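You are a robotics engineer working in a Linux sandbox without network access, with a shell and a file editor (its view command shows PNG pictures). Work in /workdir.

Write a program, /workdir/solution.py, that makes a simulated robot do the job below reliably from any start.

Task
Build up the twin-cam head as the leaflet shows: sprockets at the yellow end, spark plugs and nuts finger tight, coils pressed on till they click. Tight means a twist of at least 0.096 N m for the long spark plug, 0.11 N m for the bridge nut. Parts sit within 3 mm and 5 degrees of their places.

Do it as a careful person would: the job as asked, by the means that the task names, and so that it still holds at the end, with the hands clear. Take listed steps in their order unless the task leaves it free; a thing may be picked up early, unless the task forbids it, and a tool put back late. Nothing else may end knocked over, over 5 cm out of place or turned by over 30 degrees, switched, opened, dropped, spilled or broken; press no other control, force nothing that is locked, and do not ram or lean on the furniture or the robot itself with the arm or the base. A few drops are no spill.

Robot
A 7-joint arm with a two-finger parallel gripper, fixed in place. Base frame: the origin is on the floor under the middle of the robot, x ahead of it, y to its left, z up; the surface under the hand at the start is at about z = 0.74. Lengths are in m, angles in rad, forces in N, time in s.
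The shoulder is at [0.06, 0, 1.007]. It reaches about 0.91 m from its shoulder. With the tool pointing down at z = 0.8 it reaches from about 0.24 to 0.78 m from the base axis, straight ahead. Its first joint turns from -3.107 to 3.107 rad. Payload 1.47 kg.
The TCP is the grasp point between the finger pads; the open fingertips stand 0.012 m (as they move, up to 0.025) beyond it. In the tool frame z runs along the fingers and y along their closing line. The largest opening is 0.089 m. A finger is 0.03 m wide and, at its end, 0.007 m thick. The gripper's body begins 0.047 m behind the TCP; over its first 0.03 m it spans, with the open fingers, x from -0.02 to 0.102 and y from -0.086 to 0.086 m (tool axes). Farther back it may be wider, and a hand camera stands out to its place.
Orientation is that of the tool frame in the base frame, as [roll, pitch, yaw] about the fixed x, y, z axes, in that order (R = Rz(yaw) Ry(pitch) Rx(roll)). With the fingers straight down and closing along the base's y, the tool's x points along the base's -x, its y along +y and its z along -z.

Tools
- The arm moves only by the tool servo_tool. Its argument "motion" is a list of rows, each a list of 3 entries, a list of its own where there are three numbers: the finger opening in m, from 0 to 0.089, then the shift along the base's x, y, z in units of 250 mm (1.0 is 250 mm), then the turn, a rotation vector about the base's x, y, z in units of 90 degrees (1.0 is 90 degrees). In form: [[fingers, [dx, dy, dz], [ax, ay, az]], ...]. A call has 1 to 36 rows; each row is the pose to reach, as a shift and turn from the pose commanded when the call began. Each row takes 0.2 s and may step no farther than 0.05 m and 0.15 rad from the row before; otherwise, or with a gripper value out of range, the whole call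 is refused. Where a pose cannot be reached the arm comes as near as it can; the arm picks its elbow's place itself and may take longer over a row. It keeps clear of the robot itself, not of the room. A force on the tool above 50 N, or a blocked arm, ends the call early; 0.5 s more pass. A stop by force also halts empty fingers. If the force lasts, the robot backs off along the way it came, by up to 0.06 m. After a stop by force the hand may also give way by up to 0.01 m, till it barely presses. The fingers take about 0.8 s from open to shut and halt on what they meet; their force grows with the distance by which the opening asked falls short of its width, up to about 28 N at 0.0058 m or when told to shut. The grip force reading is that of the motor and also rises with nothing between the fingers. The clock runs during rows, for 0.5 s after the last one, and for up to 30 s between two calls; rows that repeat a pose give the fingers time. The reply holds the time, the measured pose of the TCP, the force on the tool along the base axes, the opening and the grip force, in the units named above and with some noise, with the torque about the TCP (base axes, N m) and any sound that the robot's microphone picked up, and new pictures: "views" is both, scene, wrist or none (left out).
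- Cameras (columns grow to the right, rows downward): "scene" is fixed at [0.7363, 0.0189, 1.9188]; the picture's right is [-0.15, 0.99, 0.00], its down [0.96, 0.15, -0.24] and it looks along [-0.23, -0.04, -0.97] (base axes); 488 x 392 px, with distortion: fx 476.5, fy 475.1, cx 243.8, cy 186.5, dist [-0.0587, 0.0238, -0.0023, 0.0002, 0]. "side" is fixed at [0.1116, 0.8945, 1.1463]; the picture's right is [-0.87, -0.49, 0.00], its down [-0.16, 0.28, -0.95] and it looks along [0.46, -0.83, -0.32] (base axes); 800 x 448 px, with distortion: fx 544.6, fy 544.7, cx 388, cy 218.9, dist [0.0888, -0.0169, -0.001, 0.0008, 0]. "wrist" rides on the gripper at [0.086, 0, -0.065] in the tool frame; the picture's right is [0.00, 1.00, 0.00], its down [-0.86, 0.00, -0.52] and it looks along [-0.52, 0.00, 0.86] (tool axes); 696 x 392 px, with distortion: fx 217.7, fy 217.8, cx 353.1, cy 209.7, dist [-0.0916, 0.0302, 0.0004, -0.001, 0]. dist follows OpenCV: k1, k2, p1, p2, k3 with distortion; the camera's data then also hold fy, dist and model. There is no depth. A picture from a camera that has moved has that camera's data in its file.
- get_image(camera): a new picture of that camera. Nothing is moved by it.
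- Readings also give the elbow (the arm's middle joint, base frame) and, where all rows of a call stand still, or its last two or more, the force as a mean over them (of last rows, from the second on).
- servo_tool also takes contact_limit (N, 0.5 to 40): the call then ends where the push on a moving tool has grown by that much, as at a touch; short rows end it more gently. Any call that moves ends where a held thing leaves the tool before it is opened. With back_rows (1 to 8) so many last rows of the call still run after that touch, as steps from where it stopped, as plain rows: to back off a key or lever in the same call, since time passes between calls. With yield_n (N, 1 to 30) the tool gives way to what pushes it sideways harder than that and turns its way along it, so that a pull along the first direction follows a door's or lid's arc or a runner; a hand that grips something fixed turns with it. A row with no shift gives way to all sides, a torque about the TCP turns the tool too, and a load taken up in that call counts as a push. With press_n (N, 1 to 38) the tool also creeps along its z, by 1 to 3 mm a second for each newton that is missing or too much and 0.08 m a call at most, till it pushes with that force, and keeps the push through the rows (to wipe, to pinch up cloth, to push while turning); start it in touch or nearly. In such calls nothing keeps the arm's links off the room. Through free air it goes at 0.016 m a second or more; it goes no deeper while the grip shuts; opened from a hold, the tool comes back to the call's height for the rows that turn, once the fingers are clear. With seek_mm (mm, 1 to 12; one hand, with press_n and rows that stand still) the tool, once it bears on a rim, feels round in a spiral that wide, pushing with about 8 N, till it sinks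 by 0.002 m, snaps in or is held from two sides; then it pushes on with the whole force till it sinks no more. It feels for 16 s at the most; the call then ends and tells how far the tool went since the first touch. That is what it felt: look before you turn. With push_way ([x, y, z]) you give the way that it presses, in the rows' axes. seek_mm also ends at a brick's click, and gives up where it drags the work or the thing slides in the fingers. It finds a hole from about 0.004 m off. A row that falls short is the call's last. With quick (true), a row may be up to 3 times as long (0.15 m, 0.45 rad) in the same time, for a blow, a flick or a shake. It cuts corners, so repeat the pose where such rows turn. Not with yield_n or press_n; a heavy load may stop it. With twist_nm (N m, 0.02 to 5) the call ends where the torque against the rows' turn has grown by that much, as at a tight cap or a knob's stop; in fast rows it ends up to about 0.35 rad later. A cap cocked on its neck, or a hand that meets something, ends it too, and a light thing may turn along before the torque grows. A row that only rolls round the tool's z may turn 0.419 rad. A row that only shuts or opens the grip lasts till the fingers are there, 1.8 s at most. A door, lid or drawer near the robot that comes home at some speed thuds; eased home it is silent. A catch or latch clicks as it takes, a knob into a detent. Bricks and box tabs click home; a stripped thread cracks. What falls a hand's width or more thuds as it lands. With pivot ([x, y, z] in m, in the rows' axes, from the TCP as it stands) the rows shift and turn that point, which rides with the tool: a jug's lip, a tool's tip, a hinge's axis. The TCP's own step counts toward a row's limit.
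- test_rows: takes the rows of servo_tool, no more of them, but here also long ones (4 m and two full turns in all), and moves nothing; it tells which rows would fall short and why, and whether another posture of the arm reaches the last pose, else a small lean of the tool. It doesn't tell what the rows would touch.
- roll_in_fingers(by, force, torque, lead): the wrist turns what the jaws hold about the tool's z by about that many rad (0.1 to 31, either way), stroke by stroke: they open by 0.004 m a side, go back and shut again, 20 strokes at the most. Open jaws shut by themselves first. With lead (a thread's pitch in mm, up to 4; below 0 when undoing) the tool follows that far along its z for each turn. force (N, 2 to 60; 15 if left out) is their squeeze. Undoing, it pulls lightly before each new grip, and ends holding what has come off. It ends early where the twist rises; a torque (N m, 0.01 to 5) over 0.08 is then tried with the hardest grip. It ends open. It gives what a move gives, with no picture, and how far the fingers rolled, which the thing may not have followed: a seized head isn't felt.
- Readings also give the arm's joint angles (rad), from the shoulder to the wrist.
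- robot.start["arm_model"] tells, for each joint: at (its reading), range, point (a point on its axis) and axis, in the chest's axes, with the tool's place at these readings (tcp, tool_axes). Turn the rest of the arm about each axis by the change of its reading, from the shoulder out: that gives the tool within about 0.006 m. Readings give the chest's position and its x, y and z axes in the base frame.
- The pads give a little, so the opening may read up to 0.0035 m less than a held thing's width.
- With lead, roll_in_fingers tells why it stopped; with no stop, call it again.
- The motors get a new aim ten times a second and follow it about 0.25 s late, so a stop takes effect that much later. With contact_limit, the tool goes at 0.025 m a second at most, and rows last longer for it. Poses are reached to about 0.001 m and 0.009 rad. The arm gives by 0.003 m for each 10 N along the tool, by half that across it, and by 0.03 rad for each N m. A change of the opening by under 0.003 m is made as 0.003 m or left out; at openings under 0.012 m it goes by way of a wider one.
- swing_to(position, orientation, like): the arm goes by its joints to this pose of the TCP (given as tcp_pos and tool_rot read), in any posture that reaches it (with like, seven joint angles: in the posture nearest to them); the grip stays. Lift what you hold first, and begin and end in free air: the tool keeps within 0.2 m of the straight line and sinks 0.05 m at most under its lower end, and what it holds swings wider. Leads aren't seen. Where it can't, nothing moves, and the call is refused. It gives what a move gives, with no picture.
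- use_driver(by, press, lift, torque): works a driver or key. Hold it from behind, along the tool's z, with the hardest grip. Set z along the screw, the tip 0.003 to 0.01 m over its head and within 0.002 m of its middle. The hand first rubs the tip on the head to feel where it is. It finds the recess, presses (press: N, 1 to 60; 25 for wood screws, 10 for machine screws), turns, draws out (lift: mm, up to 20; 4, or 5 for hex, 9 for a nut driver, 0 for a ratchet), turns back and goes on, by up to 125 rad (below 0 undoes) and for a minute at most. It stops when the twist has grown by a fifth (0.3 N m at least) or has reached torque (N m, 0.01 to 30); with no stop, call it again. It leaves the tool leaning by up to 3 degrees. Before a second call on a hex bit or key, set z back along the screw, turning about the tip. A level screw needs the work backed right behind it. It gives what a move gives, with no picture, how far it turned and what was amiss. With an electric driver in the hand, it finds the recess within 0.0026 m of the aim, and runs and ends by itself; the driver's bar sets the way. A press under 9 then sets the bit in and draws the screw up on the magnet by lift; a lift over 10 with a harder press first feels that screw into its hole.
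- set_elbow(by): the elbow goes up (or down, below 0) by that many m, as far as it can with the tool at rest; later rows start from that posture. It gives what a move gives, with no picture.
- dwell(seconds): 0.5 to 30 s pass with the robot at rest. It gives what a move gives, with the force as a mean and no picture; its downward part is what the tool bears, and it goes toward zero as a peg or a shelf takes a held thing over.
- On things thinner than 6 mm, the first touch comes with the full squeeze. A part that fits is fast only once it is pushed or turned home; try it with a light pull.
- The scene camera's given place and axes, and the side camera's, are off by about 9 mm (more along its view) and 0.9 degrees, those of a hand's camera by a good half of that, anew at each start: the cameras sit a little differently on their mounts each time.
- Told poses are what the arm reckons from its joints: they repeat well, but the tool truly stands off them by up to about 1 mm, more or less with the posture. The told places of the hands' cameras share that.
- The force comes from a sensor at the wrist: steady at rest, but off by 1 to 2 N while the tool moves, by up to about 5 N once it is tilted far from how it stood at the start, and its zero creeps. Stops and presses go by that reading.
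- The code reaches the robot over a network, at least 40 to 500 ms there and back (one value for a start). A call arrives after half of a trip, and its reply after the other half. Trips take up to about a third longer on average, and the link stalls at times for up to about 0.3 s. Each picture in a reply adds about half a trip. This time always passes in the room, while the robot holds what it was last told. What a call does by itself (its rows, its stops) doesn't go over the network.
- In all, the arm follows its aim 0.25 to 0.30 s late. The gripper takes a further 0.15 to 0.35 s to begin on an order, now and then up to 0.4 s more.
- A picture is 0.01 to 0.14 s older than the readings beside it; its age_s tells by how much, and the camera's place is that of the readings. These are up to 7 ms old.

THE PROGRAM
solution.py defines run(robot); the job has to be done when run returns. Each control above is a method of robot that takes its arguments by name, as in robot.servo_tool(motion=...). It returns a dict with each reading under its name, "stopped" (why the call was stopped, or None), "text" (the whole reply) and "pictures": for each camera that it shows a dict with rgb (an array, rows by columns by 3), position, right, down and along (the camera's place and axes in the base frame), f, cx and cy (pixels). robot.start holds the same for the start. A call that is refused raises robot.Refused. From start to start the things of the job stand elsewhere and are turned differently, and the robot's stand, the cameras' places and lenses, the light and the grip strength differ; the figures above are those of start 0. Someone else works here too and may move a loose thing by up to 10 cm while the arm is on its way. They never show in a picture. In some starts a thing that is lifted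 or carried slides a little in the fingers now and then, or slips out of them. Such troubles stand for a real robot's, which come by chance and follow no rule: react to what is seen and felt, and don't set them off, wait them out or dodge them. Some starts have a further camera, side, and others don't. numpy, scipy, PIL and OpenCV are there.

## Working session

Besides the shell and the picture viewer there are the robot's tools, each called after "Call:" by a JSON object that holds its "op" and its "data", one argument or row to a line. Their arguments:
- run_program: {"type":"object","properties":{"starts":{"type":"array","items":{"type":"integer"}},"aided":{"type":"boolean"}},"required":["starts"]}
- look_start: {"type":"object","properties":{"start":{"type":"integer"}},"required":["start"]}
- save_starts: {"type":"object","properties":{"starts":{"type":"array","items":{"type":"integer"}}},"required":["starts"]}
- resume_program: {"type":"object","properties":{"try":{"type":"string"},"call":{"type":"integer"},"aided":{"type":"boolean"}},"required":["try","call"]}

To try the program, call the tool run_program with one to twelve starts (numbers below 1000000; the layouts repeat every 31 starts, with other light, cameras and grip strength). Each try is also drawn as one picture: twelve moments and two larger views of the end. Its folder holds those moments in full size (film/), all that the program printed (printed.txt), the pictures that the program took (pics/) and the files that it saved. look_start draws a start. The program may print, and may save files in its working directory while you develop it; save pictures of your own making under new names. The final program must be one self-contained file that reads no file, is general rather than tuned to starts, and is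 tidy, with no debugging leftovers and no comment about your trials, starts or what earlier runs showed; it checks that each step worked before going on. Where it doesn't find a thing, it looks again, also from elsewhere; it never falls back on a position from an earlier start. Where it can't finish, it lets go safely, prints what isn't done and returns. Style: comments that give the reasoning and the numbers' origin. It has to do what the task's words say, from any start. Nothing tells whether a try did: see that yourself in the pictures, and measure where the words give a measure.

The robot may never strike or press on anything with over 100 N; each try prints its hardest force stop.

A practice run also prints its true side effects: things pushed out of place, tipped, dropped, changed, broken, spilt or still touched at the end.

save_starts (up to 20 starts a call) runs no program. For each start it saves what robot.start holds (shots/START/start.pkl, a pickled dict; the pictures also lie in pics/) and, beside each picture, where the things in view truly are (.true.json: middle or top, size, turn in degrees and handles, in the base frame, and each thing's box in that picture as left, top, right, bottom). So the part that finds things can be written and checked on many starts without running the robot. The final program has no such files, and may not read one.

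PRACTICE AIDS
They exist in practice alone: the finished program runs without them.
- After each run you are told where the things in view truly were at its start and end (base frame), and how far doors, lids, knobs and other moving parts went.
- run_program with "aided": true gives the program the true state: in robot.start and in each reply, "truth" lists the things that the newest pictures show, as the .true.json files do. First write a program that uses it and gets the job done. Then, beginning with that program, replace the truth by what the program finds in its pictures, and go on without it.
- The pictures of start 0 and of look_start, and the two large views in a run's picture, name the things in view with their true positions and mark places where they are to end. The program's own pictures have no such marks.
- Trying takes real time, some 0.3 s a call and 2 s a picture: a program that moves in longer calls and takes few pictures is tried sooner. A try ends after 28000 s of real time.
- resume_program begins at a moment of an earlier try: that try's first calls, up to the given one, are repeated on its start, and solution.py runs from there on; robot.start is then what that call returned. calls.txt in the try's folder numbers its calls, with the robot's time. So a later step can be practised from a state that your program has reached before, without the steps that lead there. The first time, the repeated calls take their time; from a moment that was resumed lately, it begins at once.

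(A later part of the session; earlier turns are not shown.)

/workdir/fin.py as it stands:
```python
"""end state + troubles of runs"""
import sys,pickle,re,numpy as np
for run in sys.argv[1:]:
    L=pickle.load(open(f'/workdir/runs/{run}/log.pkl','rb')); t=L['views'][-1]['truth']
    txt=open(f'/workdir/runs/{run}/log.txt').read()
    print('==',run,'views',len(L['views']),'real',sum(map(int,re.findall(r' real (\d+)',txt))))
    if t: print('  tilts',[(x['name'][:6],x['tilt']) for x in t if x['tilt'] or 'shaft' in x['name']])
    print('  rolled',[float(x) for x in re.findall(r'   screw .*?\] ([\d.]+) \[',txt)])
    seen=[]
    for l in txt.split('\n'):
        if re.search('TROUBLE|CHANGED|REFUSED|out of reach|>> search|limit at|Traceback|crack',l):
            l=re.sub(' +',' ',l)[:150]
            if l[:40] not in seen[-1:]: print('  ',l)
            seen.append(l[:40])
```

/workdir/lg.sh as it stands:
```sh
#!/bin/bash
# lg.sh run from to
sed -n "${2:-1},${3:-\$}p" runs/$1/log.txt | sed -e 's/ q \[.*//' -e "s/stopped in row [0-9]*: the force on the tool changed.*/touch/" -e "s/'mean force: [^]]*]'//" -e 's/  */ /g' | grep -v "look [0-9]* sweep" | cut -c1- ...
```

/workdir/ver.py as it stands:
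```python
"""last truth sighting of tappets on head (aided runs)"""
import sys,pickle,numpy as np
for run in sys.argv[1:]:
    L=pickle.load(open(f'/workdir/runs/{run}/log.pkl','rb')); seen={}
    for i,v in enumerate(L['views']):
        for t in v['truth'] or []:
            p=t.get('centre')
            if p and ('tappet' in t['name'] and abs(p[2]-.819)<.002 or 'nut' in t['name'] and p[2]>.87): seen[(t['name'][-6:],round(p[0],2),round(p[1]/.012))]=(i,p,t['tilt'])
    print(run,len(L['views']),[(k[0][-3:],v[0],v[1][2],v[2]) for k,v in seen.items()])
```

Call:
{"op": "run_program", "data": {
  "starts": [69,73,75,76,77,78,79,80],
  "aided": true
}}

```text
start 69: the program ran to its end; ended at 2527 s after 896 calls; force stops 0; side effects: none; picture: runs/035_start69/film.png
truly, at the start (base frame, m): bucket tappet middle [0.592, 0.486, 0.753], turned -49.0 degrees; bucket tappet middle [0.39, 0.488, 0.753], turned 33.0 degrees; bucket tappet middle [0.561, -0.016, 0.753], turned -137.0 degrees; bucket tappet middle [0.685, 0.323, 0.753], turned -106.0 degrees; bucket tappet middle [0.548, 0.081, 0.753], turned 148.0 degrees; bucket tappet middle [0.602, 0.409, 0.753], turned -20.0 degrees; bucket tappet middle [0.311, 0.572, 0.753], turned -104.0 degrees; bucket tappet middle [0.55, 0.175, 0.753], turned 144.0 degrees; inlet camshaft middle [0.447, -0.284, 0.783], turned -80.0 degrees; exhaust camshaft middle [0.608, -0.324, 0.768], turned 129.0 degrees; cam bridge middle [0.272, 0.094, 0.752], turned 163.0 degrees; cam bridge middle [0.294, 0.239, 0.752], turned -98.0 degrees; long spark plug middle [0.297, -0.119, 0.788], turned -93.0 degrees; long spark plug middle [0.294, -0.179, 0.788], turned -92.0 degrees; pencil coil middle [0.238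, -0.266, 0.76], turned 14.0 degrees; pencil coil middle [0.325, -0.335, 0.756], turned -39.0 degrees
truly, at the end (base frame, m): bucket tappet middle [0.465, -0.008, 0.819], turned -174.0 degrees; bucket tappet middle [0.375, 0.108, 0.819], turned 77.0 degrees; bucket tappet middle [0.465, 0.072, 0.819], turned -126.0 degrees; bucket tappet middle [0.375, -0.008, 0.819], turned -124.0 degrees; bucket tappet middle [0.375, 0.072, 0.819], turned 145.0 degrees; bucket tappet middle [0.465, 0.028, 0.819], turned -50.0 degrees; bucket tappet middle [0.465, 0.108, 0.819], turned -90.0 degrees; bucket tappet middle [0.375, 0.028, 0.819], turned 143.0 degrees; inlet camshaft middle [0.375, 0.032, 0.847], turned -90.0 degrees; exhaust camshaft middle [0.465, 0.04, 0.847], turned -90.0 degrees; cam bridge middle [0.42, 0.142, 0.86], turned 90.0 degrees; cam bridge middle [0.419, -0.042, 0.86], turned -90.0 degrees; long spark plug middle [0.42, 0.09, 0.848], turned -41.0 degrees; long spark plug middle [0.42, 0.01, 0.848], turned -55.0 degrees; pencil coil middle [0.414, 0.09, 0.894], turned -90.0 degrees; pencil coil middle [0.414, 0.01, 0.894], turned -91.0 degrees
The head is built up.

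start 73: the program ran to its end; ended at 2195 s after 968 calls; force stops 0; side effects: none; picture: runs/035_start73/film.png
truly, at the start (base frame, m): bucket tappet middle [0.387, 0.416, 0.753], turned -146.0 degrees; bucket tappet middle [0.531, 0.478, 0.753], turned -105.0 degrees; bucket tappet middle [0.441, 0.387, 0.753], turned 115.0 degrees; bucket tappet middle [0.648, 0.105, 0.753], turned -98.0 degrees; bucket tappet middle [0.688, -0.017, 0.753], turned -131.0 degrees; bucket tappet middle [0.417, 0.322, 0.753], turned -29.0 degrees; bucket tappet middle [0.403, 0.081, 0.753], turned -129.0 degrees; bucket tappet middle [0.708, 0.272, 0.753], turned 136.0 degrees; inlet camshaft middle [0.538, -0.338, 0.783], turned -77.0 degrees; exhaust camshaft middle [0.691, -0.361, 0.768], turned -60.0 degrees; cam bridge middle [0.383, 0.178, 0.752], turned -74.0 degrees; cam bridge middle [0.432, 0.257, 0.752], turned -90.0 degrees; long spark plug middle [0.364, -0.088, 0.788], turned -84.0 degrees; long spark plug middle [0.37, -0.148, 0.788], turned -84.0 degrees; pencil coil middle [0.306, -0.228, 0.759], turned -180.0 degrees; pencil coil middle [0.351, -0.475, 0.754], turned -175.0 degrees
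truly, at the end (base frame, m): bucket tappet middle [0.475, -0.058, 0.819], turned -116.0 degrees; bucket tappet middle [0.565, -0.058, 0.819], turned 137.0 degrees; bucket tappet middle [0.565, 0.058, 0.819], turned 144.0 degrees; bucket tappet middle [0.565, 0.022, 0.819], turned -81.0 degrees; bucket tappet middle [0.475, -0.022, 0.819], turned -86.0 degrees; bucket tappet middle [0.475, 0.058, 0.819], turned -150.0 degrees; bucket tappet middle [0.475, 0.022, 0.819], turned 63.0 degrees; bucket tappet middle [0.565, -0.022, 0.819], turned 106.0 degrees; inlet camshaft middle [0.475, -0.018, 0.847], turned -90.0 degrees; exhaust camshaft middle [0.565, -0.01, 0.847], turned -90.0 degrees; cam bridge middle [0.52, 0.092, 0.86], turned -90.0 degrees; cam bridge middle [0.52, -0.092, 0.86], turned -90.0 degrees; long spark plug middle [0.52, 0.04, 0.848], turned -49.0 degrees; long spark plug middle [0.52, -0.04, 0.848], turned -48.0 degrees; pencil coil middle [0.514, 0.04, 0.894], turned -90.0 degrees; pencil coil middle [0.514, -0.04, 0.894], turned -90.0 degrees
tappet: the tappet is not where it was expected
exhaust camshaft: it slipped out of the fingers
The head is built up.

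start 75: the program ran to its end; ended at 2061 s after 845 calls; force stops 0; side effects: none; picture: runs/035_start75/film.png
truly, at the start (base frame, m): bucket tappet middle [0.777, 0.402, 0.753], turned -28.0 degrees; bucket tappet middle [0.565, 0.456, 0.753], turned -17.0 degrees; bucket tappet middle [0.519, 0.177, 0.753], turned 141.0 degrees; bucket tappet middle [0.44, 0.402, 0.753], turned 138.0 degrees; bucket tappet middle [0.369, 0.358, 0.753], turned -49.0 degrees; bucket tappet middle [0.556, 0.356, 0.753], turned 34.0 degrees; bucket tappet middle [0.426, 0.352, 0.753], turned -95.0 degrees; bucket tappet middle [0.728, 0.028, 0.753], turned -123.0 degrees; inlet camshaft middle [0.599, -0.304, 0.783], turned -70.0 degrees; exhaust camshaft middle [0.681, -0.266, 0.783], turned -70.0 degrees; cam bridge middle [0.439, 0.093, 0.752], turned -164.0 degrees; cam bridge middle [0.377, 0.069, 0.752], turned 5.0 degrees; long spark plug middle [0.414, -0.175, 0.788], turned -82.0 degrees; long spark plug middle [0.422, -0.234, 0.788], turned -82.0 degrees; pencil coil middle [0.38, -0.342, 0.754], turned -69.0 degrees; pencil coil middle [0.371, -0.427, 0.754], turned -58.0 degrees
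truly, at the end (base frame, m): bucket tappet middle [0.615, -0.058, 0.819], turned -139.0 degrees; bucket tappet middle [0.525, -0.059, 0.819], turned 13.0 degrees; bucket tappet middle [0.525, 0.022, 0.819], turned 111.0 degrees; bucket tappet middle [0.615, 0.058, 0.819], turned 168.0 degrees; bucket tappet middle [0.525, 0.058, 0.819], turned -170.0 degrees; bucket tappet middle [0.525, -0.022, 0.819], turned 34.0 degrees; bucket tappet middle [0.615, -0.022, 0.819], turned -143.0 degrees; bucket tappet middle [0.615, 0.022, 0.819], turned -80.0 degrees; inlet camshaft middle [0.525, -0.018, 0.847], turned -90.0 degrees; exhaust camshaft middle [0.615, -0.01, 0.847], turned -90.0 degrees; cam bridge middle [0.57, 0.091, 0.86], turned -90.0 degrees; cam bridge middle [0.57, -0.092, 0.86], turned -90.0 degrees; long spark plug middle [0.57, 0.04, 0.848], turned -46.0 degrees; long spark plug middle [0.57, -0.04, 0.848], turned -42.0 degrees; pencil coil middle [0.564, -0.04, 0.894], turned -89.0 degrees; pencil coil middle [0.564, 0.04, 0.894], turned -90.0 degrees
The head is built up.

start 76: the program ran to its end; ended at 2701 s after 1073 calls; force stops 0; side effects: none; picture: runs/035_start76/film.png
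truly, at the start (base frame, m): bucket tappet middle [0.479, 0.173, 0.753], turned -58.0 degrees; bucket tappet middle [0.484, 0.368, 0.753], turned -34.0 degrees; bucket tappet middle [0.734, 0.081, 0.753], turned -7.0 degrees; bucket tappet middle [0.746, 0.168, 0.753], turned -169.0 degrees; bucket tappet middle [0.771, 0.298, 0.753], turned -169.0 degrees; bucket tappet middle [0.536, 0.424, 0.753], turned -88.0 degrees; bucket tappet middle [0.405, 0.194, 0.753], turned -160.0 degrees; bucket tappet middle [0.744, -0.001, 0.753], turned -16.0 degrees; inlet camshaft middle [0.62, -0.263, 0.783], turned -90.0 degrees; exhaust camshaft middle [0.822, -0.369, 0.764], turned 103.0 degrees; cam bridge middle [0.485, 0.273, 0.752], turned 98.0 degrees; cam bridge middle [0.453, -0.009, 0.752], turned 146.0 degrees; long spark plug middle [0.521, -0.152, 0.788], turned -109.0 degrees; long spark plug middle [0.502, -0.209, 0.788], turned -109.0 degrees; pencil coil middle [0.417, -0.221, 0.754], turned -59.0 degrees; pencil coil middle [0.5, -0.298, 0.764], turned -26.0 degrees
truly, at the end (base frame, m): bucket tappet middle [0.575, 0.072, 0.819], turned -74.0 degrees; bucket tappet middle [0.665, 0.028, 0.819], turned -117.0 degrees; bucket tappet middle [0.665, -0.008, 0.819], turned -80.0 degrees; bucket tappet middle [0.665, 0.072, 0.819], turned 130.0 degrees; bucket tappet middle [0.575, -0.008, 0.819], turned -105.0 degrees; bucket tappet middle [0.575, 0.108, 0.819], turned 153.0 degrees; bucket tappet middle [0.575, 0.028, 0.819], turned 170.0 degrees; inlet camshaft middle [0.575, 0.031, 0.847], turned -90.0 degrees; exhaust camshaft middle [0.665, 0.04, 0.847], turned -90.0 degrees; cam bridge middle [0.621, 0.141, 0.86], turned 90.0 degrees; cam bridge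 middle [0.62, -0.043, 0.86], turned 90.0 degrees; long spark plug middle [0.62, 0.09, 0.848], turned -72.0 degrees; long spark plug middle [0.62, 0.01, 0.848], turned -72.0 degrees; pencil coil middle [0.614, 0.09, 0.894], turned -89.0 degrees; pencil coil middle [0.613, 0.01, 0.894], turned -90.0 degrees; bridge nut middle [0.551, -0.042, 0.876], turned -35.0 degrees
tappet: the tappet is not where it was expected
tappet: the tappet is not where it was expected
nut: the nut stops -6 mm from its seat
The head is built up.

start 77: the program ran to its end; ended at 2063 s after 896 calls; force stops 0; side effects: none; picture: runs/035_start77/film.png
truly, at the start (base frame, m): bucket tappet middle [0.667, 0.112, 0.753], turned 79.0 degrees; bucket tappet middle [0.663, -0.036, 0.753], turned 90.0 degrees; bucket tappet middle [0.442, 0.222, 0.753], turned 133.0 degrees; bucket tappet middle [0.532, 0.514, 0.753], turned -6.0 degrees; bucket tappet middle [0.74, 0.451, 0.753], turned -18.0 degrees; bucket tappet middle [0.768, 0.313, 0.753], turned -8.0 degrees; bucket tappet middle [0.402, 0.436, 0.753], turned 138.0 degrees; bucket tappet middle [0.784, 0.244, 0.753], turned -168.0 degrees; inlet camshaft middle [0.507, -0.346, 0.783], turned -91.0 degrees; exhaust camshaft middle [0.648, -0.291, 0.764], turned 92.0 degrees; cam bridge middle [0.374, -0.027, 0.752], turned 170.0 degrees; cam bridge middle [0.32, 0.077, 0.752], turned 3.0 degrees; long spark plug middle [0.395, -0.2, 0.788], turned -90.0 degrees; long spark plug middle [0.395, -0.26, 0.788], turned -90.0 degrees; pencil coil middle [0.328, -0.299, 0.754], turned -88.0 degrees; pencil coil middle [0.396, -0.465, 0.755], turned -101.0 degrees
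truly, at the end (base frame, m): bucket tappet middle [0.565, 0.022, 0.819], turned 15.0 degrees; bucket tappet middle [0.475, 0.022, 0.819], turned 120.0 degrees; bucket tappet middle [0.475, -0.022, 0.819], turned 103.0 degrees; bucket tappet middle [0.475, 0.057, 0.819], turned -126.0 degrees; bucket tappet middle [0.565, -0.058, 0.819], turned -123.0 degrees; bucket tappet middle [0.475, -0.058, 0.819], turned 45.0 degrees; bucket tappet middle [0.565, -0.022, 0.819], turned 93.0 degrees; bucket tappet middle [0.565, 0.058, 0.819], turned -83.0 degrees; inlet camshaft middle [0.475, -0.019, 0.847], turned -90.0 degrees; exhaust camshaft middle [0.565, -0.01, 0.847], turned -90.0 degrees; cam bridge middle [0.521, 0.092, 0.86], turned 90.0 degrees; cam bridge middle [0.519, -0.092, 0.86], turned -90.0 degrees; long spark plug middle [0.52, 0.04, 0.848], turned -54.0 degrees; long spark plug middle [0.52, -0.04, 0.848], turned -39.0 degrees; pencil coil middle [0.513, 0.04, 0.894], turned -90.0 degrees; pencil coil middle [0.513, -0.04, 0.894], turned -90.0 degrees
tappet: it slipped out of the fingers
The head is built up.

start 78: the program ran to its end; ended at 2707 s after 1096 calls; force stops 0; side effects: none; picture: runs/035_start78/film.png
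truly, at the start (base frame, m): bucket tappet middle [0.715, 0.393, 0.753], turned 9.0 degrees; bucket tappet middle [0.69, 0.272, 0.753], turned 29.0 degrees; bucket tappet middle [0.518, 0.499, 0.753], turned -37.0 degrees; bucket tappet middle [0.356, 0.215, 0.753], turned 2.0 degrees; bucket tappet middle [0.333, 0.406, 0.753], turned -81.0 degrees; bucket tappet middle [0.432, 0.265, 0.753], turned 159.0 degrees; bucket tappet middle [0.632, 0.542, 0.753], turned -88.0 degrees; bucket tappet middle [0.368, 0.018, 0.753], turned -56.0 degrees; inlet camshaft middle [0.504, -0.216, 0.783], turned -102.0 degrees; exhaust camshaft middle [0.681, -0.29, 0.768], turned 146.0 degrees; cam bridge middle [0.648, 0.017, 0.752], turned 177.0 degrees; cam bridge middle [0.377, 0.312, 0.752], turned -89.0 degrees; long spark plug middle [0.342, -0.083, 0.788], turned -80.0 degrees; long spark plug middle [0.353, -0.142, 0.788], turned -80.0 degrees; pencil coil middle [0.347, -0.261, 0.764], turned 179.0 degrees; pencil coil middle [0.356, -0.338, 0.754], turned 30.0 degrees
truly, at the end (base frame, m): bucket tappet middle [0.475, -0.008, 0.819], turned 52.0 degrees; bucket tappet middle [0.565, 0.072, 0.819], turned -2.0 degrees; bucket tappet middle [0.565, 0.108, 0.819], turned 57.0 degrees; bucket tappet middle [0.475, 0.028, 0.819], turned -28.0 degrees; bucket tappet middle [0.475, 0.108, 0.819], turned -39.0 degrees; bucket tappet middle [0.565, 0.028, 0.819], turned 121.0 degrees; bucket tappet middle [0.565, -0.008, 0.819], turned 149.0 degrees; bucket tappet middle [0.475, 0.072, 0.819], turned -43.0 degrees; inlet camshaft middle [0.475, 0.032, 0.847], turned -90.0 degrees; exhaust camshaft middle [0.565, 0.041, 0.847], turned -90.0 degrees; cam bridge middle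 [0.52, -0.042, 0.86], turned 90.0 degrees; cam bridge middle [0.52, 0.142, 0.86], turned -90.0 degrees; long spark plug middle [0.52, 0.09, 0.848], turned -45.0 degrees; long spark plug middle [0.52, 0.01, 0.848], turned -41.0 degrees; pencil coil middle [0.513, 0.01, 0.894], turned -89.0 degrees; pencil coil middle [0.514, 0.09, 0.894], turned -90.0 degrees
tappet: it slipped out of the fingers
tappet: the tappet is not where it was expected
tappet: it slipped out of the fingers
bridge: it slipped out of the fingers
coil: the fingers shut to 25 mm on the coil
The head is built up.

start 79: the program ran to its end; ended at 2369 s after 996 calls; force stops 0; side effects: none; picture: runs/035_start79/film.png
truly, at the start (base frame, m): bucket tappet middle [0.749, 0.115, 0.753], turned 94.0 degrees; bucket tappet middle [0.458, 0.33, 0.753], turned -58.0 degrees; bucket tappet middle [0.742, -0.003, 0.753], turned 41.0 degrees; bucket tappet middle [0.373, 0.295, 0.753], turned -92.0 degrees; bucket tappet middle [0.395, 0.083, 0.753], turned 14.0 degrees; bucket tappet middle [0.509, 0.125, 0.753], turned 143.0 degrees; bucket tappet middle [0.464, 0.385, 0.753], turned -114.0 degrees; bucket tappet middle [0.566, 0.406, 0.753], turned 166.0 degrees; inlet camshaft middle [0.582, -0.412, 0.783], turned -87.0 degrees; exhaust camshaft middle [0.81, -0.403, 0.764], turned -72.0 degrees; cam bridge middle [0.415, -0.05, 0.752], turned 146.0 degrees; cam bridge middle [0.465, 0.229, 0.752], turned -91.0 degrees; long spark plug middle [0.441, -0.235, 0.788], turned -92.0 degrees; long spark plug middle [0.439, -0.295, 0.788], turned -92.0 degrees; pencil coil middle [0.459, -0.428, 0.76], turned 113.0 degrees; pencil coil middle [0.469, -0.481, 0.754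], turned 32.0 degrees
truly, at the end (base frame, m): bucket tappet middle [0.525, -0.072, 0.819], turned 33.0 degrees; bucket tappet middle [0.615, -0.072, 0.819], turned -103.0 degrees; bucket tappet middle [0.615, -0.028, 0.819], turned 83.0 degrees; bucket tappet middle [0.525, 0.008, 0.819], turned 148.0 degrees; bucket tappet middle [0.525, -0.028, 0.819], turned 12.0 degrees; bucket tappet middle [0.615, -0.108, 0.819], turned -151.0 degrees; bucket tappet middle [0.525, -0.108, 0.819], turned -84.0 degrees; bucket tappet middle [0.615, 0.008, 0.819], turned -163.0 degrees; inlet camshaft middle [0.525, -0.068, 0.847], turned -90.0 degrees; exhaust camshaft middle [0.615, -0.059, 0.847], turned -90.0 degrees; cam bridge middle [0.571, 0.042, 0.86], turned 90.0 degrees; cam bridge middle [0.57, -0.142, 0.86], turned -90.0 degrees; long spark plug middle [0.57, -0.01, 0.848], turned -57.0 degrees; long spark plug middle [0.57, -0.09, 0.848], turned -56.0 degrees; pencil coil middle [0.563, -0.01, 0.894], turned -90.0 degrees; pencil coil middle [0.563, -0.09, 0.894], turned -90.0 degrees
tappet: it slipped out of the fingers
tappet: the tappet is not where it was expected
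The head is built up.

start 80: the program ran to its end; ended at 2426 s after 1056 calls; force stops 0; side effects: none; picture: runs/035_start80/film.png
truly, at the start (base frame, m): bucket tappet middle [0.467, 0.177, 0.753], turned -106.0 degrees; bucket tappet middle [0.619, -0.199, 0.753], turned 91.0 degrees; bucket tappet middle [0.4, 0.054, 0.753], turned 58.0 degrees; bucket tappet middle [0.346, 0.223, 0.753], turned 178.0 degrees; bucket tappet middle [0.758, -0.037, 0.753], turned 76.0 degrees; bucket tappet middle [0.554, 0.185, 0.753], turned -113.0 degrees; bucket tappet middle [0.274, 0.017, 0.753], turned -106.0 degrees; bucket tappet middle [0.318, -0.207, 0.753], turned 41.0 degrees; inlet camshaft middle [0.453, -0.569, 0.783], turned -101.0 degrees; exhaust camshaft middle [0.543, -0.578, 0.783], turned -101.0 degrees; cam bridge middle [0.261, -0.244, 0.752], turned 177.0 degrees; cam bridge middle [0.384, -0.059, 0.752], turned -70.0 degrees; long spark plug middle [0.289, -0.517, 0.788], turned -80.0 degrees; long spark plug middle [0.299, -0.576, 0.788], turned -80.0 degrees; pencil coil middle [0.272, -0.728, 0.754], turned -61.0 degrees; pencil coil middle [0.364, -0.753, 0.76], turned -40.0 degrees
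truly, at the end (base frame, m): bucket tappet middle [0.425, -0.242, 0.819], turned 149.0 degrees; bucket tappet middle [0.515, -0.278, 0.819], turned 105.0 degrees; bucket tappet middle [0.425, -0.322, 0.819], turned -2.0 degrees; bucket tappet middle [0.425, -0.358, 0.819], turned 28.0 degrees; bucket tappet middle [0.515, -0.322, 0.819], turned 75.0 degrees; bucket tappet middle [0.515, -0.242, 0.819], turned 127.0 degrees; bucket tappet middle [0.515, -0.358, 0.819], turned 179.0 degrees; bucket tappet middle [0.425, -0.278, 0.819], turned 56.0 degrees; inlet camshaft middle [0.425, -0.318, 0.847], turned -90.0 degrees; exhaust camshaft middle [0.515, -0.31, 0.847], turned -90.0 degrees; cam bridge middle [0.47, -0.392, 0.86], turned -90.0 degrees; cam bridge middle [0.47, -0.208, 0.86], turned -90.0 degrees; long spark plug middle [0.47, -0.26, 0.848], turned -43.0 degrees; long spark plug middle [0.47, -0.34, 0.848], turned -58.0 degrees; pencil coil middle [0.463, -0.26, 0.894], turned -90.0 degrees; pencil coil middle [0.463, -0.34, 0.894], turned -90.0 degrees
bridge: it slipped out of the fingers
bridge: it slipped out of the fingers
nut: the nut is not where it was expected
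coil: the fingers shut to 26 mm on the coil
The head is built up.
```

```bash
cd /workdir && rm -rf src_035 && cp -r src src_035 && python3 fin.py 035_start69 035_start73 035_start75 035_start76 035_start77 035_start78 035_start79 035_start80 | cut -c1-130; python3 ver.py 035_start76 | cut -c1-260
```

```text
== 035_start69 views 188 real 3311
  tilts [('inlet ', 0), ('exhaus', 0)]
  rolled [25.05, 25.05, 37.65, 37.62, 36.9, 38.25]
== 035_start73 views 214 real 3139
  tilts [('inlet ', 0), ('exhaus', 0)]
  rolled [25.09, 25.02, 38.0, 37.64, 37.39, 37.41]
   !! TROUBLE take the tappet is not where it was expected 519
   >> search tappet TAPPET [0.4421 0.3871 0.7548] z[0. 0. 1.] x[1. 0. 0.] 521
   !! TROUBLE put_down it slipped out of the fingers 827
   >> search exhaust camshaft F_EXHAUST [ 0.6862 -0.3523 0.8053] z[-0.04 0.06 1. ] x[ 0.5 -0.87 0.07] 828
    grip [109] kept 0.24 best 0.61 gap 0.0369 CHANGED [-0.7 0.7 6.8] [0. 6.4 0. ]
== 035_start75 views 179 real 2848
  tilts [('inlet ', 0), ('exhaus', 0)]
  rolled [24.97, 25.03, 37.57, 37.62, 37.79, 38.07]
    grip [95] kept 0.83 best 0.89 gap 0.0183 CHANGED [ 0.8 -0.1 -0.3] [-3.5 -0.2 -0.2]
== 035_start76 views 255 real 3410
  tilts [('inlet ', 0), ('exhaus', 0)]
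  rolled [25.05, 25.02, 37.99, 37.64, 37.01, 38.16]
   !! TROUBLE examine the tappet is not where it was expected 485
   >> search tappet TAPPET [0.482 0.3679 0.7541] z[0. 0. 1.] x[1. 0. 0.] 485
   !! TROUBLE examine the tappet is not where it was expected 893
   >> search tappet TAPPET [ 0.8372 -0.4618 0.7543] z[0. 0. 1.] x[1. 0. 0.] 893
   !! TROUBLE examine the tappet is not where it was expected 911
    grip [144] kept 0.82 best 0.87 gap 0.0185 CHANGED [ 0.5 0.7 -0.2] [ 3. -0.5 -0.1]
    grip [161] kept 0.61 best 0.7 gap 0.0185 CHANGED [-0.3 -0.9 -0.5] [4.6 0.1 0.2]
   !! TROUBLE insert the nut stops -6 mm from its seat 1710
== 035_start77 views 190 real 2917
  tilts [('inlet ', 0), ('exhaus', 0)]
  rolled [25.07, 25.0, 37.58, 38.06, 37.31, 38.88]
   !! TROUBLE insert it slipped out of the fingers 736
   >> search tappet F_TAPPET [0.3804 0.2326 0.7686] z[-0. 0. 1.] x[0.89 0.46 0. ] 737
== 035_start78 views 255 real 3366
  tilts [('inlet ', 0), ('exhaus', 0)]
  rolled [24.98, 24.98, 38.04, 37.99, 37.0, 38.06]
   !! TROUBLE take it slipped out of the fingers 328
   >> search tappet F_TAPPET [0.3693 0.018 0.7676] z[0. 0. 1.] x[ 1. 0. -0.] 329
   !! TROUBLE examine the tappet is not where it was expected 564
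   >> search tappet TAPPET [0.4304 0.266 0.7535] z[0. 0. 1.] x[1. 0. 0.] 564
   !! TROUBLE insert it slipped out of the fingers 761
   >> search tappet F_TAPPET [0.4927 0.3705 0.7684] z[-0.01 -0. 1. ] x[1. 0.08 0.01] 763
    grip [143] kept 0.38 best 0.8 gap 0.0185 CHANGED [0.3 0.3 1.3] [-1.2 -4.8 -0. ]
   !! TROUBLE insert it slipped out of the fingers 1388
   >> search bridge F_BRIDGE [0.6589 0.0137 0.9093] z[-0.02 -0.01 1. ] x[0.66 0.75 0.02] 1390
   !! TROUBLE take the fingers shut to 25 mm on the coil 2302
    stop move 2313 [0.3265, -0.3017, 0.8347] F [0.1, 0.5, 2.9] g 0.0888 None ["out of reach, approached as far as the arm can: row
== 035_start79 views 221 real 3319
  tilts [('inlet ', 0), ('exhaus', 0)]
  rolled [25.0, 25.0, 37.64, 37.72, 39.87, 43.98]
   !! TROUBLE insert it slipped out of the fingers 317
   >> search tappet F_TAPPET [0.5099 0.1258 0.8377] z[-0.01 0. 1. ] x[ 1. -0. 0.01] 319
   !! TROUBLE take the tappet is not where it was expected 368
   >> search tappet TAPPET [0.3952 0.0832 0.7535] z[0. 0. 1.] x[1. 0. 0.] 368
   !! TROUBLE examine the tappet is not where it was expected 394
    grip [121] kept 0.7 best 0.74 gap 0.0185 CHANGED [ 0.5 -0.1 -0.5] [-0.7 -3.4 0. ]
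== 035_start80 views 245 real 3164
  tilts [('inlet ', 0), ('exhaus', 0)]
  rolled [24.98, 24.98, 37.97, 37.57, 37.88, 37.71]
   !! TROUBLE insert it slipped out of the fingers 883
   >> search bridge F_BRIDGE [ 0.4466 -0.1085 0.8253] z[-0. 0. 1.] x[0.98 0.22 0. ] 884
   !! TROUBLE insert it slipped out of the fingers 1004
   >> search bridge F_BRIDGE [ 0.314 -0.3918 0.8261] z[0. 0. 1.] x[-0.43 0.9 0. ] 1006
   !! TROUBLE screw the nut is not where it was expected 1136
   >> search nut F_NUT [ 0.4015 -0.2078 0.8835] z[0. 0. 1.] x[ 0.87 -0.5 0. ] seat 14 1138
   !! TROUBLE examine the nut is not where it was expected 1157
   !! TROUBLE take the fingers shut to 26 mm on the coil 2048
035_start76 255 [('pet', 254, 0.819, 0), ('pet', 254, 0.819, 0), ('pet', 254, 0.819, 0), ('pet', 254, 0.819, 0), ('pet', 254, 0.819, 0), ('pet', 254, 0.819, 0), ('pet', 254, 0.819, 0), ('pet', 254, 0.819, 0)]
```

```bash
cd /workdir && n=$(grep -n "stops -6 mm" runs/035_start76/log.txt | head -1 | cut -d: -f1); ./lg.sh 035_start76 $((n-12)) $((n+26)) | grep -v "look \|stroke" | cut -c1-170; for r in 035_start78 035_start80; do n=$(grep -n "shut to 2" runs/$r/log.txt | head -1 | cut -d: -f1); ./lg.sh $r $((n-7)) $((n+14)) | grep -v "look \|fit "| cut -c1-170; done
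```

```text
 fit 371 look_over head [186] [0.6185 0.051 0.8212] d [-0.4 0.3 -0.1] [0. 0. 0.] share 0.85
 real 224 rss 448
>> fill 16 nut 1673
 fit 372 locate nut [187] [0.4325 0.4046 0.7472] d [-0.4 0.3 -0.1] [0. 0. 0.] share 0.96
>> take NUT [0.4325 0.4046 0.7472] z[0. 0. 1.] x[1. 0. 0.] hand[ 0. -0. -1.] twist 2 mounts True 1683
 fit 373 take nut [188] [0.4336 0.4046 0.7472] d [ 1.1 -0. -0.1] [0. 0. 0.] share 0.98
 fit 374 take nut [187, 188] [0.433 0.4046 0.747 ] d [ 0.5 -0.1 -0.3] [0. 0. 0.] share 0.91
 shut [0.433 0.4046 0.771 ] gap 0.0149 F [1.0, 0.8, -0.4] T [-0.1, 0.13, 0.0] []
!! TROUBLE insert the nut stops -6 mm from its seat 1710
>> free_hand 1710
>> put_down [0.433 0.405 0.747] z[0. 0. 1.] 1710
>> examine F_NUT [0.433 0.4046 0.747 ] z[0. 0. 1.] x[1. 0. 0.] 1728
 fit 375 examine nut [192, 193, 194, 195] [0.4368 0.4061 0.7469] d [ 0.7 -0.4 -0.4] [-0.1 0.8 -0.2] share 0.73
 fit 376 examine nut [192, 193, 194, 195] [0.4361 0.4052 0.7459] d [ 0. -1.4 -1.4] [ -7.9 5.8 -10.8] share 0.61
 fit 382 examine nut [192, 193, 194, 195] [0.4368 0.4063 0.746 ] d [ 0.7 -0.2 -3.2] [2.9 5. 4.2] share 0.41
 fit 389 examine nut [192, 193, 194, 195] [0.4368 0.4061 0.7469] d [ 0.7 -0.4 -0.4] [-0.1 0.8 -0.2] share 0.73
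 fit 391 examine nut [192, 193, 194, 195] [0.4367 0.4061 0.7468] d [ 3.7 1.6 -0.1] [-0.1 1.4 -8.8] share 0.71
 fit 392 flattened nut [192, 193, 194, 195] [0.4368 0.4062 0.7471] d [ 0.1 0. -0.2] [-0. 0. -0.] share 0.7
 found F_NUT [0.4368 0.4062 0.7471] z[ 0. -0. 1.] x[ 0.99 -0.15 0. ] 0.71
>> take F_NUT [0.4368 0.4062 0.7471] z[ 0. -0. 1.] x[ 0.99 -0.15 0. ] hand[ 0. -0. -1.] twist -19 mounts True 1743
 fit 393 take nut [196] [0.4375 0.4063 0.7471] d [ 0.6 0.2 -0. ] [0. 0. 0.] share 0.9
 fit 394 take nut [192, 193, 194, 195, 196] [0.437 0.4061 0.7469] d [ 0.2 -0. -0.2] [0. 0. 0.] share 0.72
 shut [0.4367 0.4067 0.7715] gap 0.0145 F [1.0, 1.4, -0.5] T [-0.18, 0.14, -0.01] []
 stop feel 1776 [0.5503, -0.0412, 0.9091] F [0.6, 1.1, -0.2] g 0.0132 touch
 insert [ 0.5496 -0.0411 0.9084] gap 0.0211 F [1.0, 1.4, -0.4] T [-0.19, 0.14, -0.01] []
>> take COIL [ 0.3533 -0.3321 0.7549] z[-0.86 -0.5 0.05] x[ 0.5 -0.85 0.17] hand[ 0.59 0.34 -0.73] twist -75 mounts True 2278
 shut [ 0.3504 -0.3332 0.7724] gap 0.0255 F [0.1, 0.7, 2.9] T [-0.18, 0.26, -0.02] []
!! TROUBLE take the fingers shut to 25 mm on the coil 2302
>> free_hand 2302
 stop move 2313 [0.3265, -0.3017, 0.8347] F [0.1, 0.5, 2.9] g 0.0888 None ["out of reach, approached as far as the arm can: row 1 (row 1: the arm can't take that pose fro
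>> take COIL [ 0.3533 -0.3317 0.7546] z[-0.86 -0.5 0.06] x[ 0.5 -0.85 0.17] hand[ 0.59 0.34 -0.73] twist -75 mounts True 2326
 shut [ 0.3505 -0.3331 0.773 ] gap 0.0221 F [-0.4, 0.7, 2.8] T [-0.2, 0.23, -0.06] []
 grip [218] kept 0.87 best 0.87 gap 0.0221 
 found F_COIL [ 0.2834 -0.8207 0.7534] z[-0.02 1. 0.04] x[-0.98 -0.03 0.18] 0.93
>> take F_COIL [ 0.2834 -0.8207 0.7534] z[-0.02 1. 0.04] x[-0.98 -0.03 0.18] hand[ 0.02 -0.69 -0.72] twist 10 mounts True 2032
 shut [ 0.2835 -0.8175 0.7719] gap 0.0256 F [-0.8, -1.9, 0.8] T [0.29, -0.02, 0.07] []
!! TROUBLE take the fingers shut to 26 mm on the coil 2048
>> free_hand 2048
>> examine F_COIL [ 0.2835 -0.8207 0.7533] z[-0.02 1. 0.03] x[-0.98 -0.03 0.18] 2054
 found F_COIL [ 0.2838 -0.8203 0.7537] z[-0.02 1. 0.04] x[-0.98 -0.02 0.18] 0.92
>> take F_COIL [ 0.2838 -0.8203 0.7537] z[-0.02 1. 0.04] x[-0.98 -0.02 0.18] hand[ 0.01 -0.79 -0.62] twist 9 mounts True 2065
```

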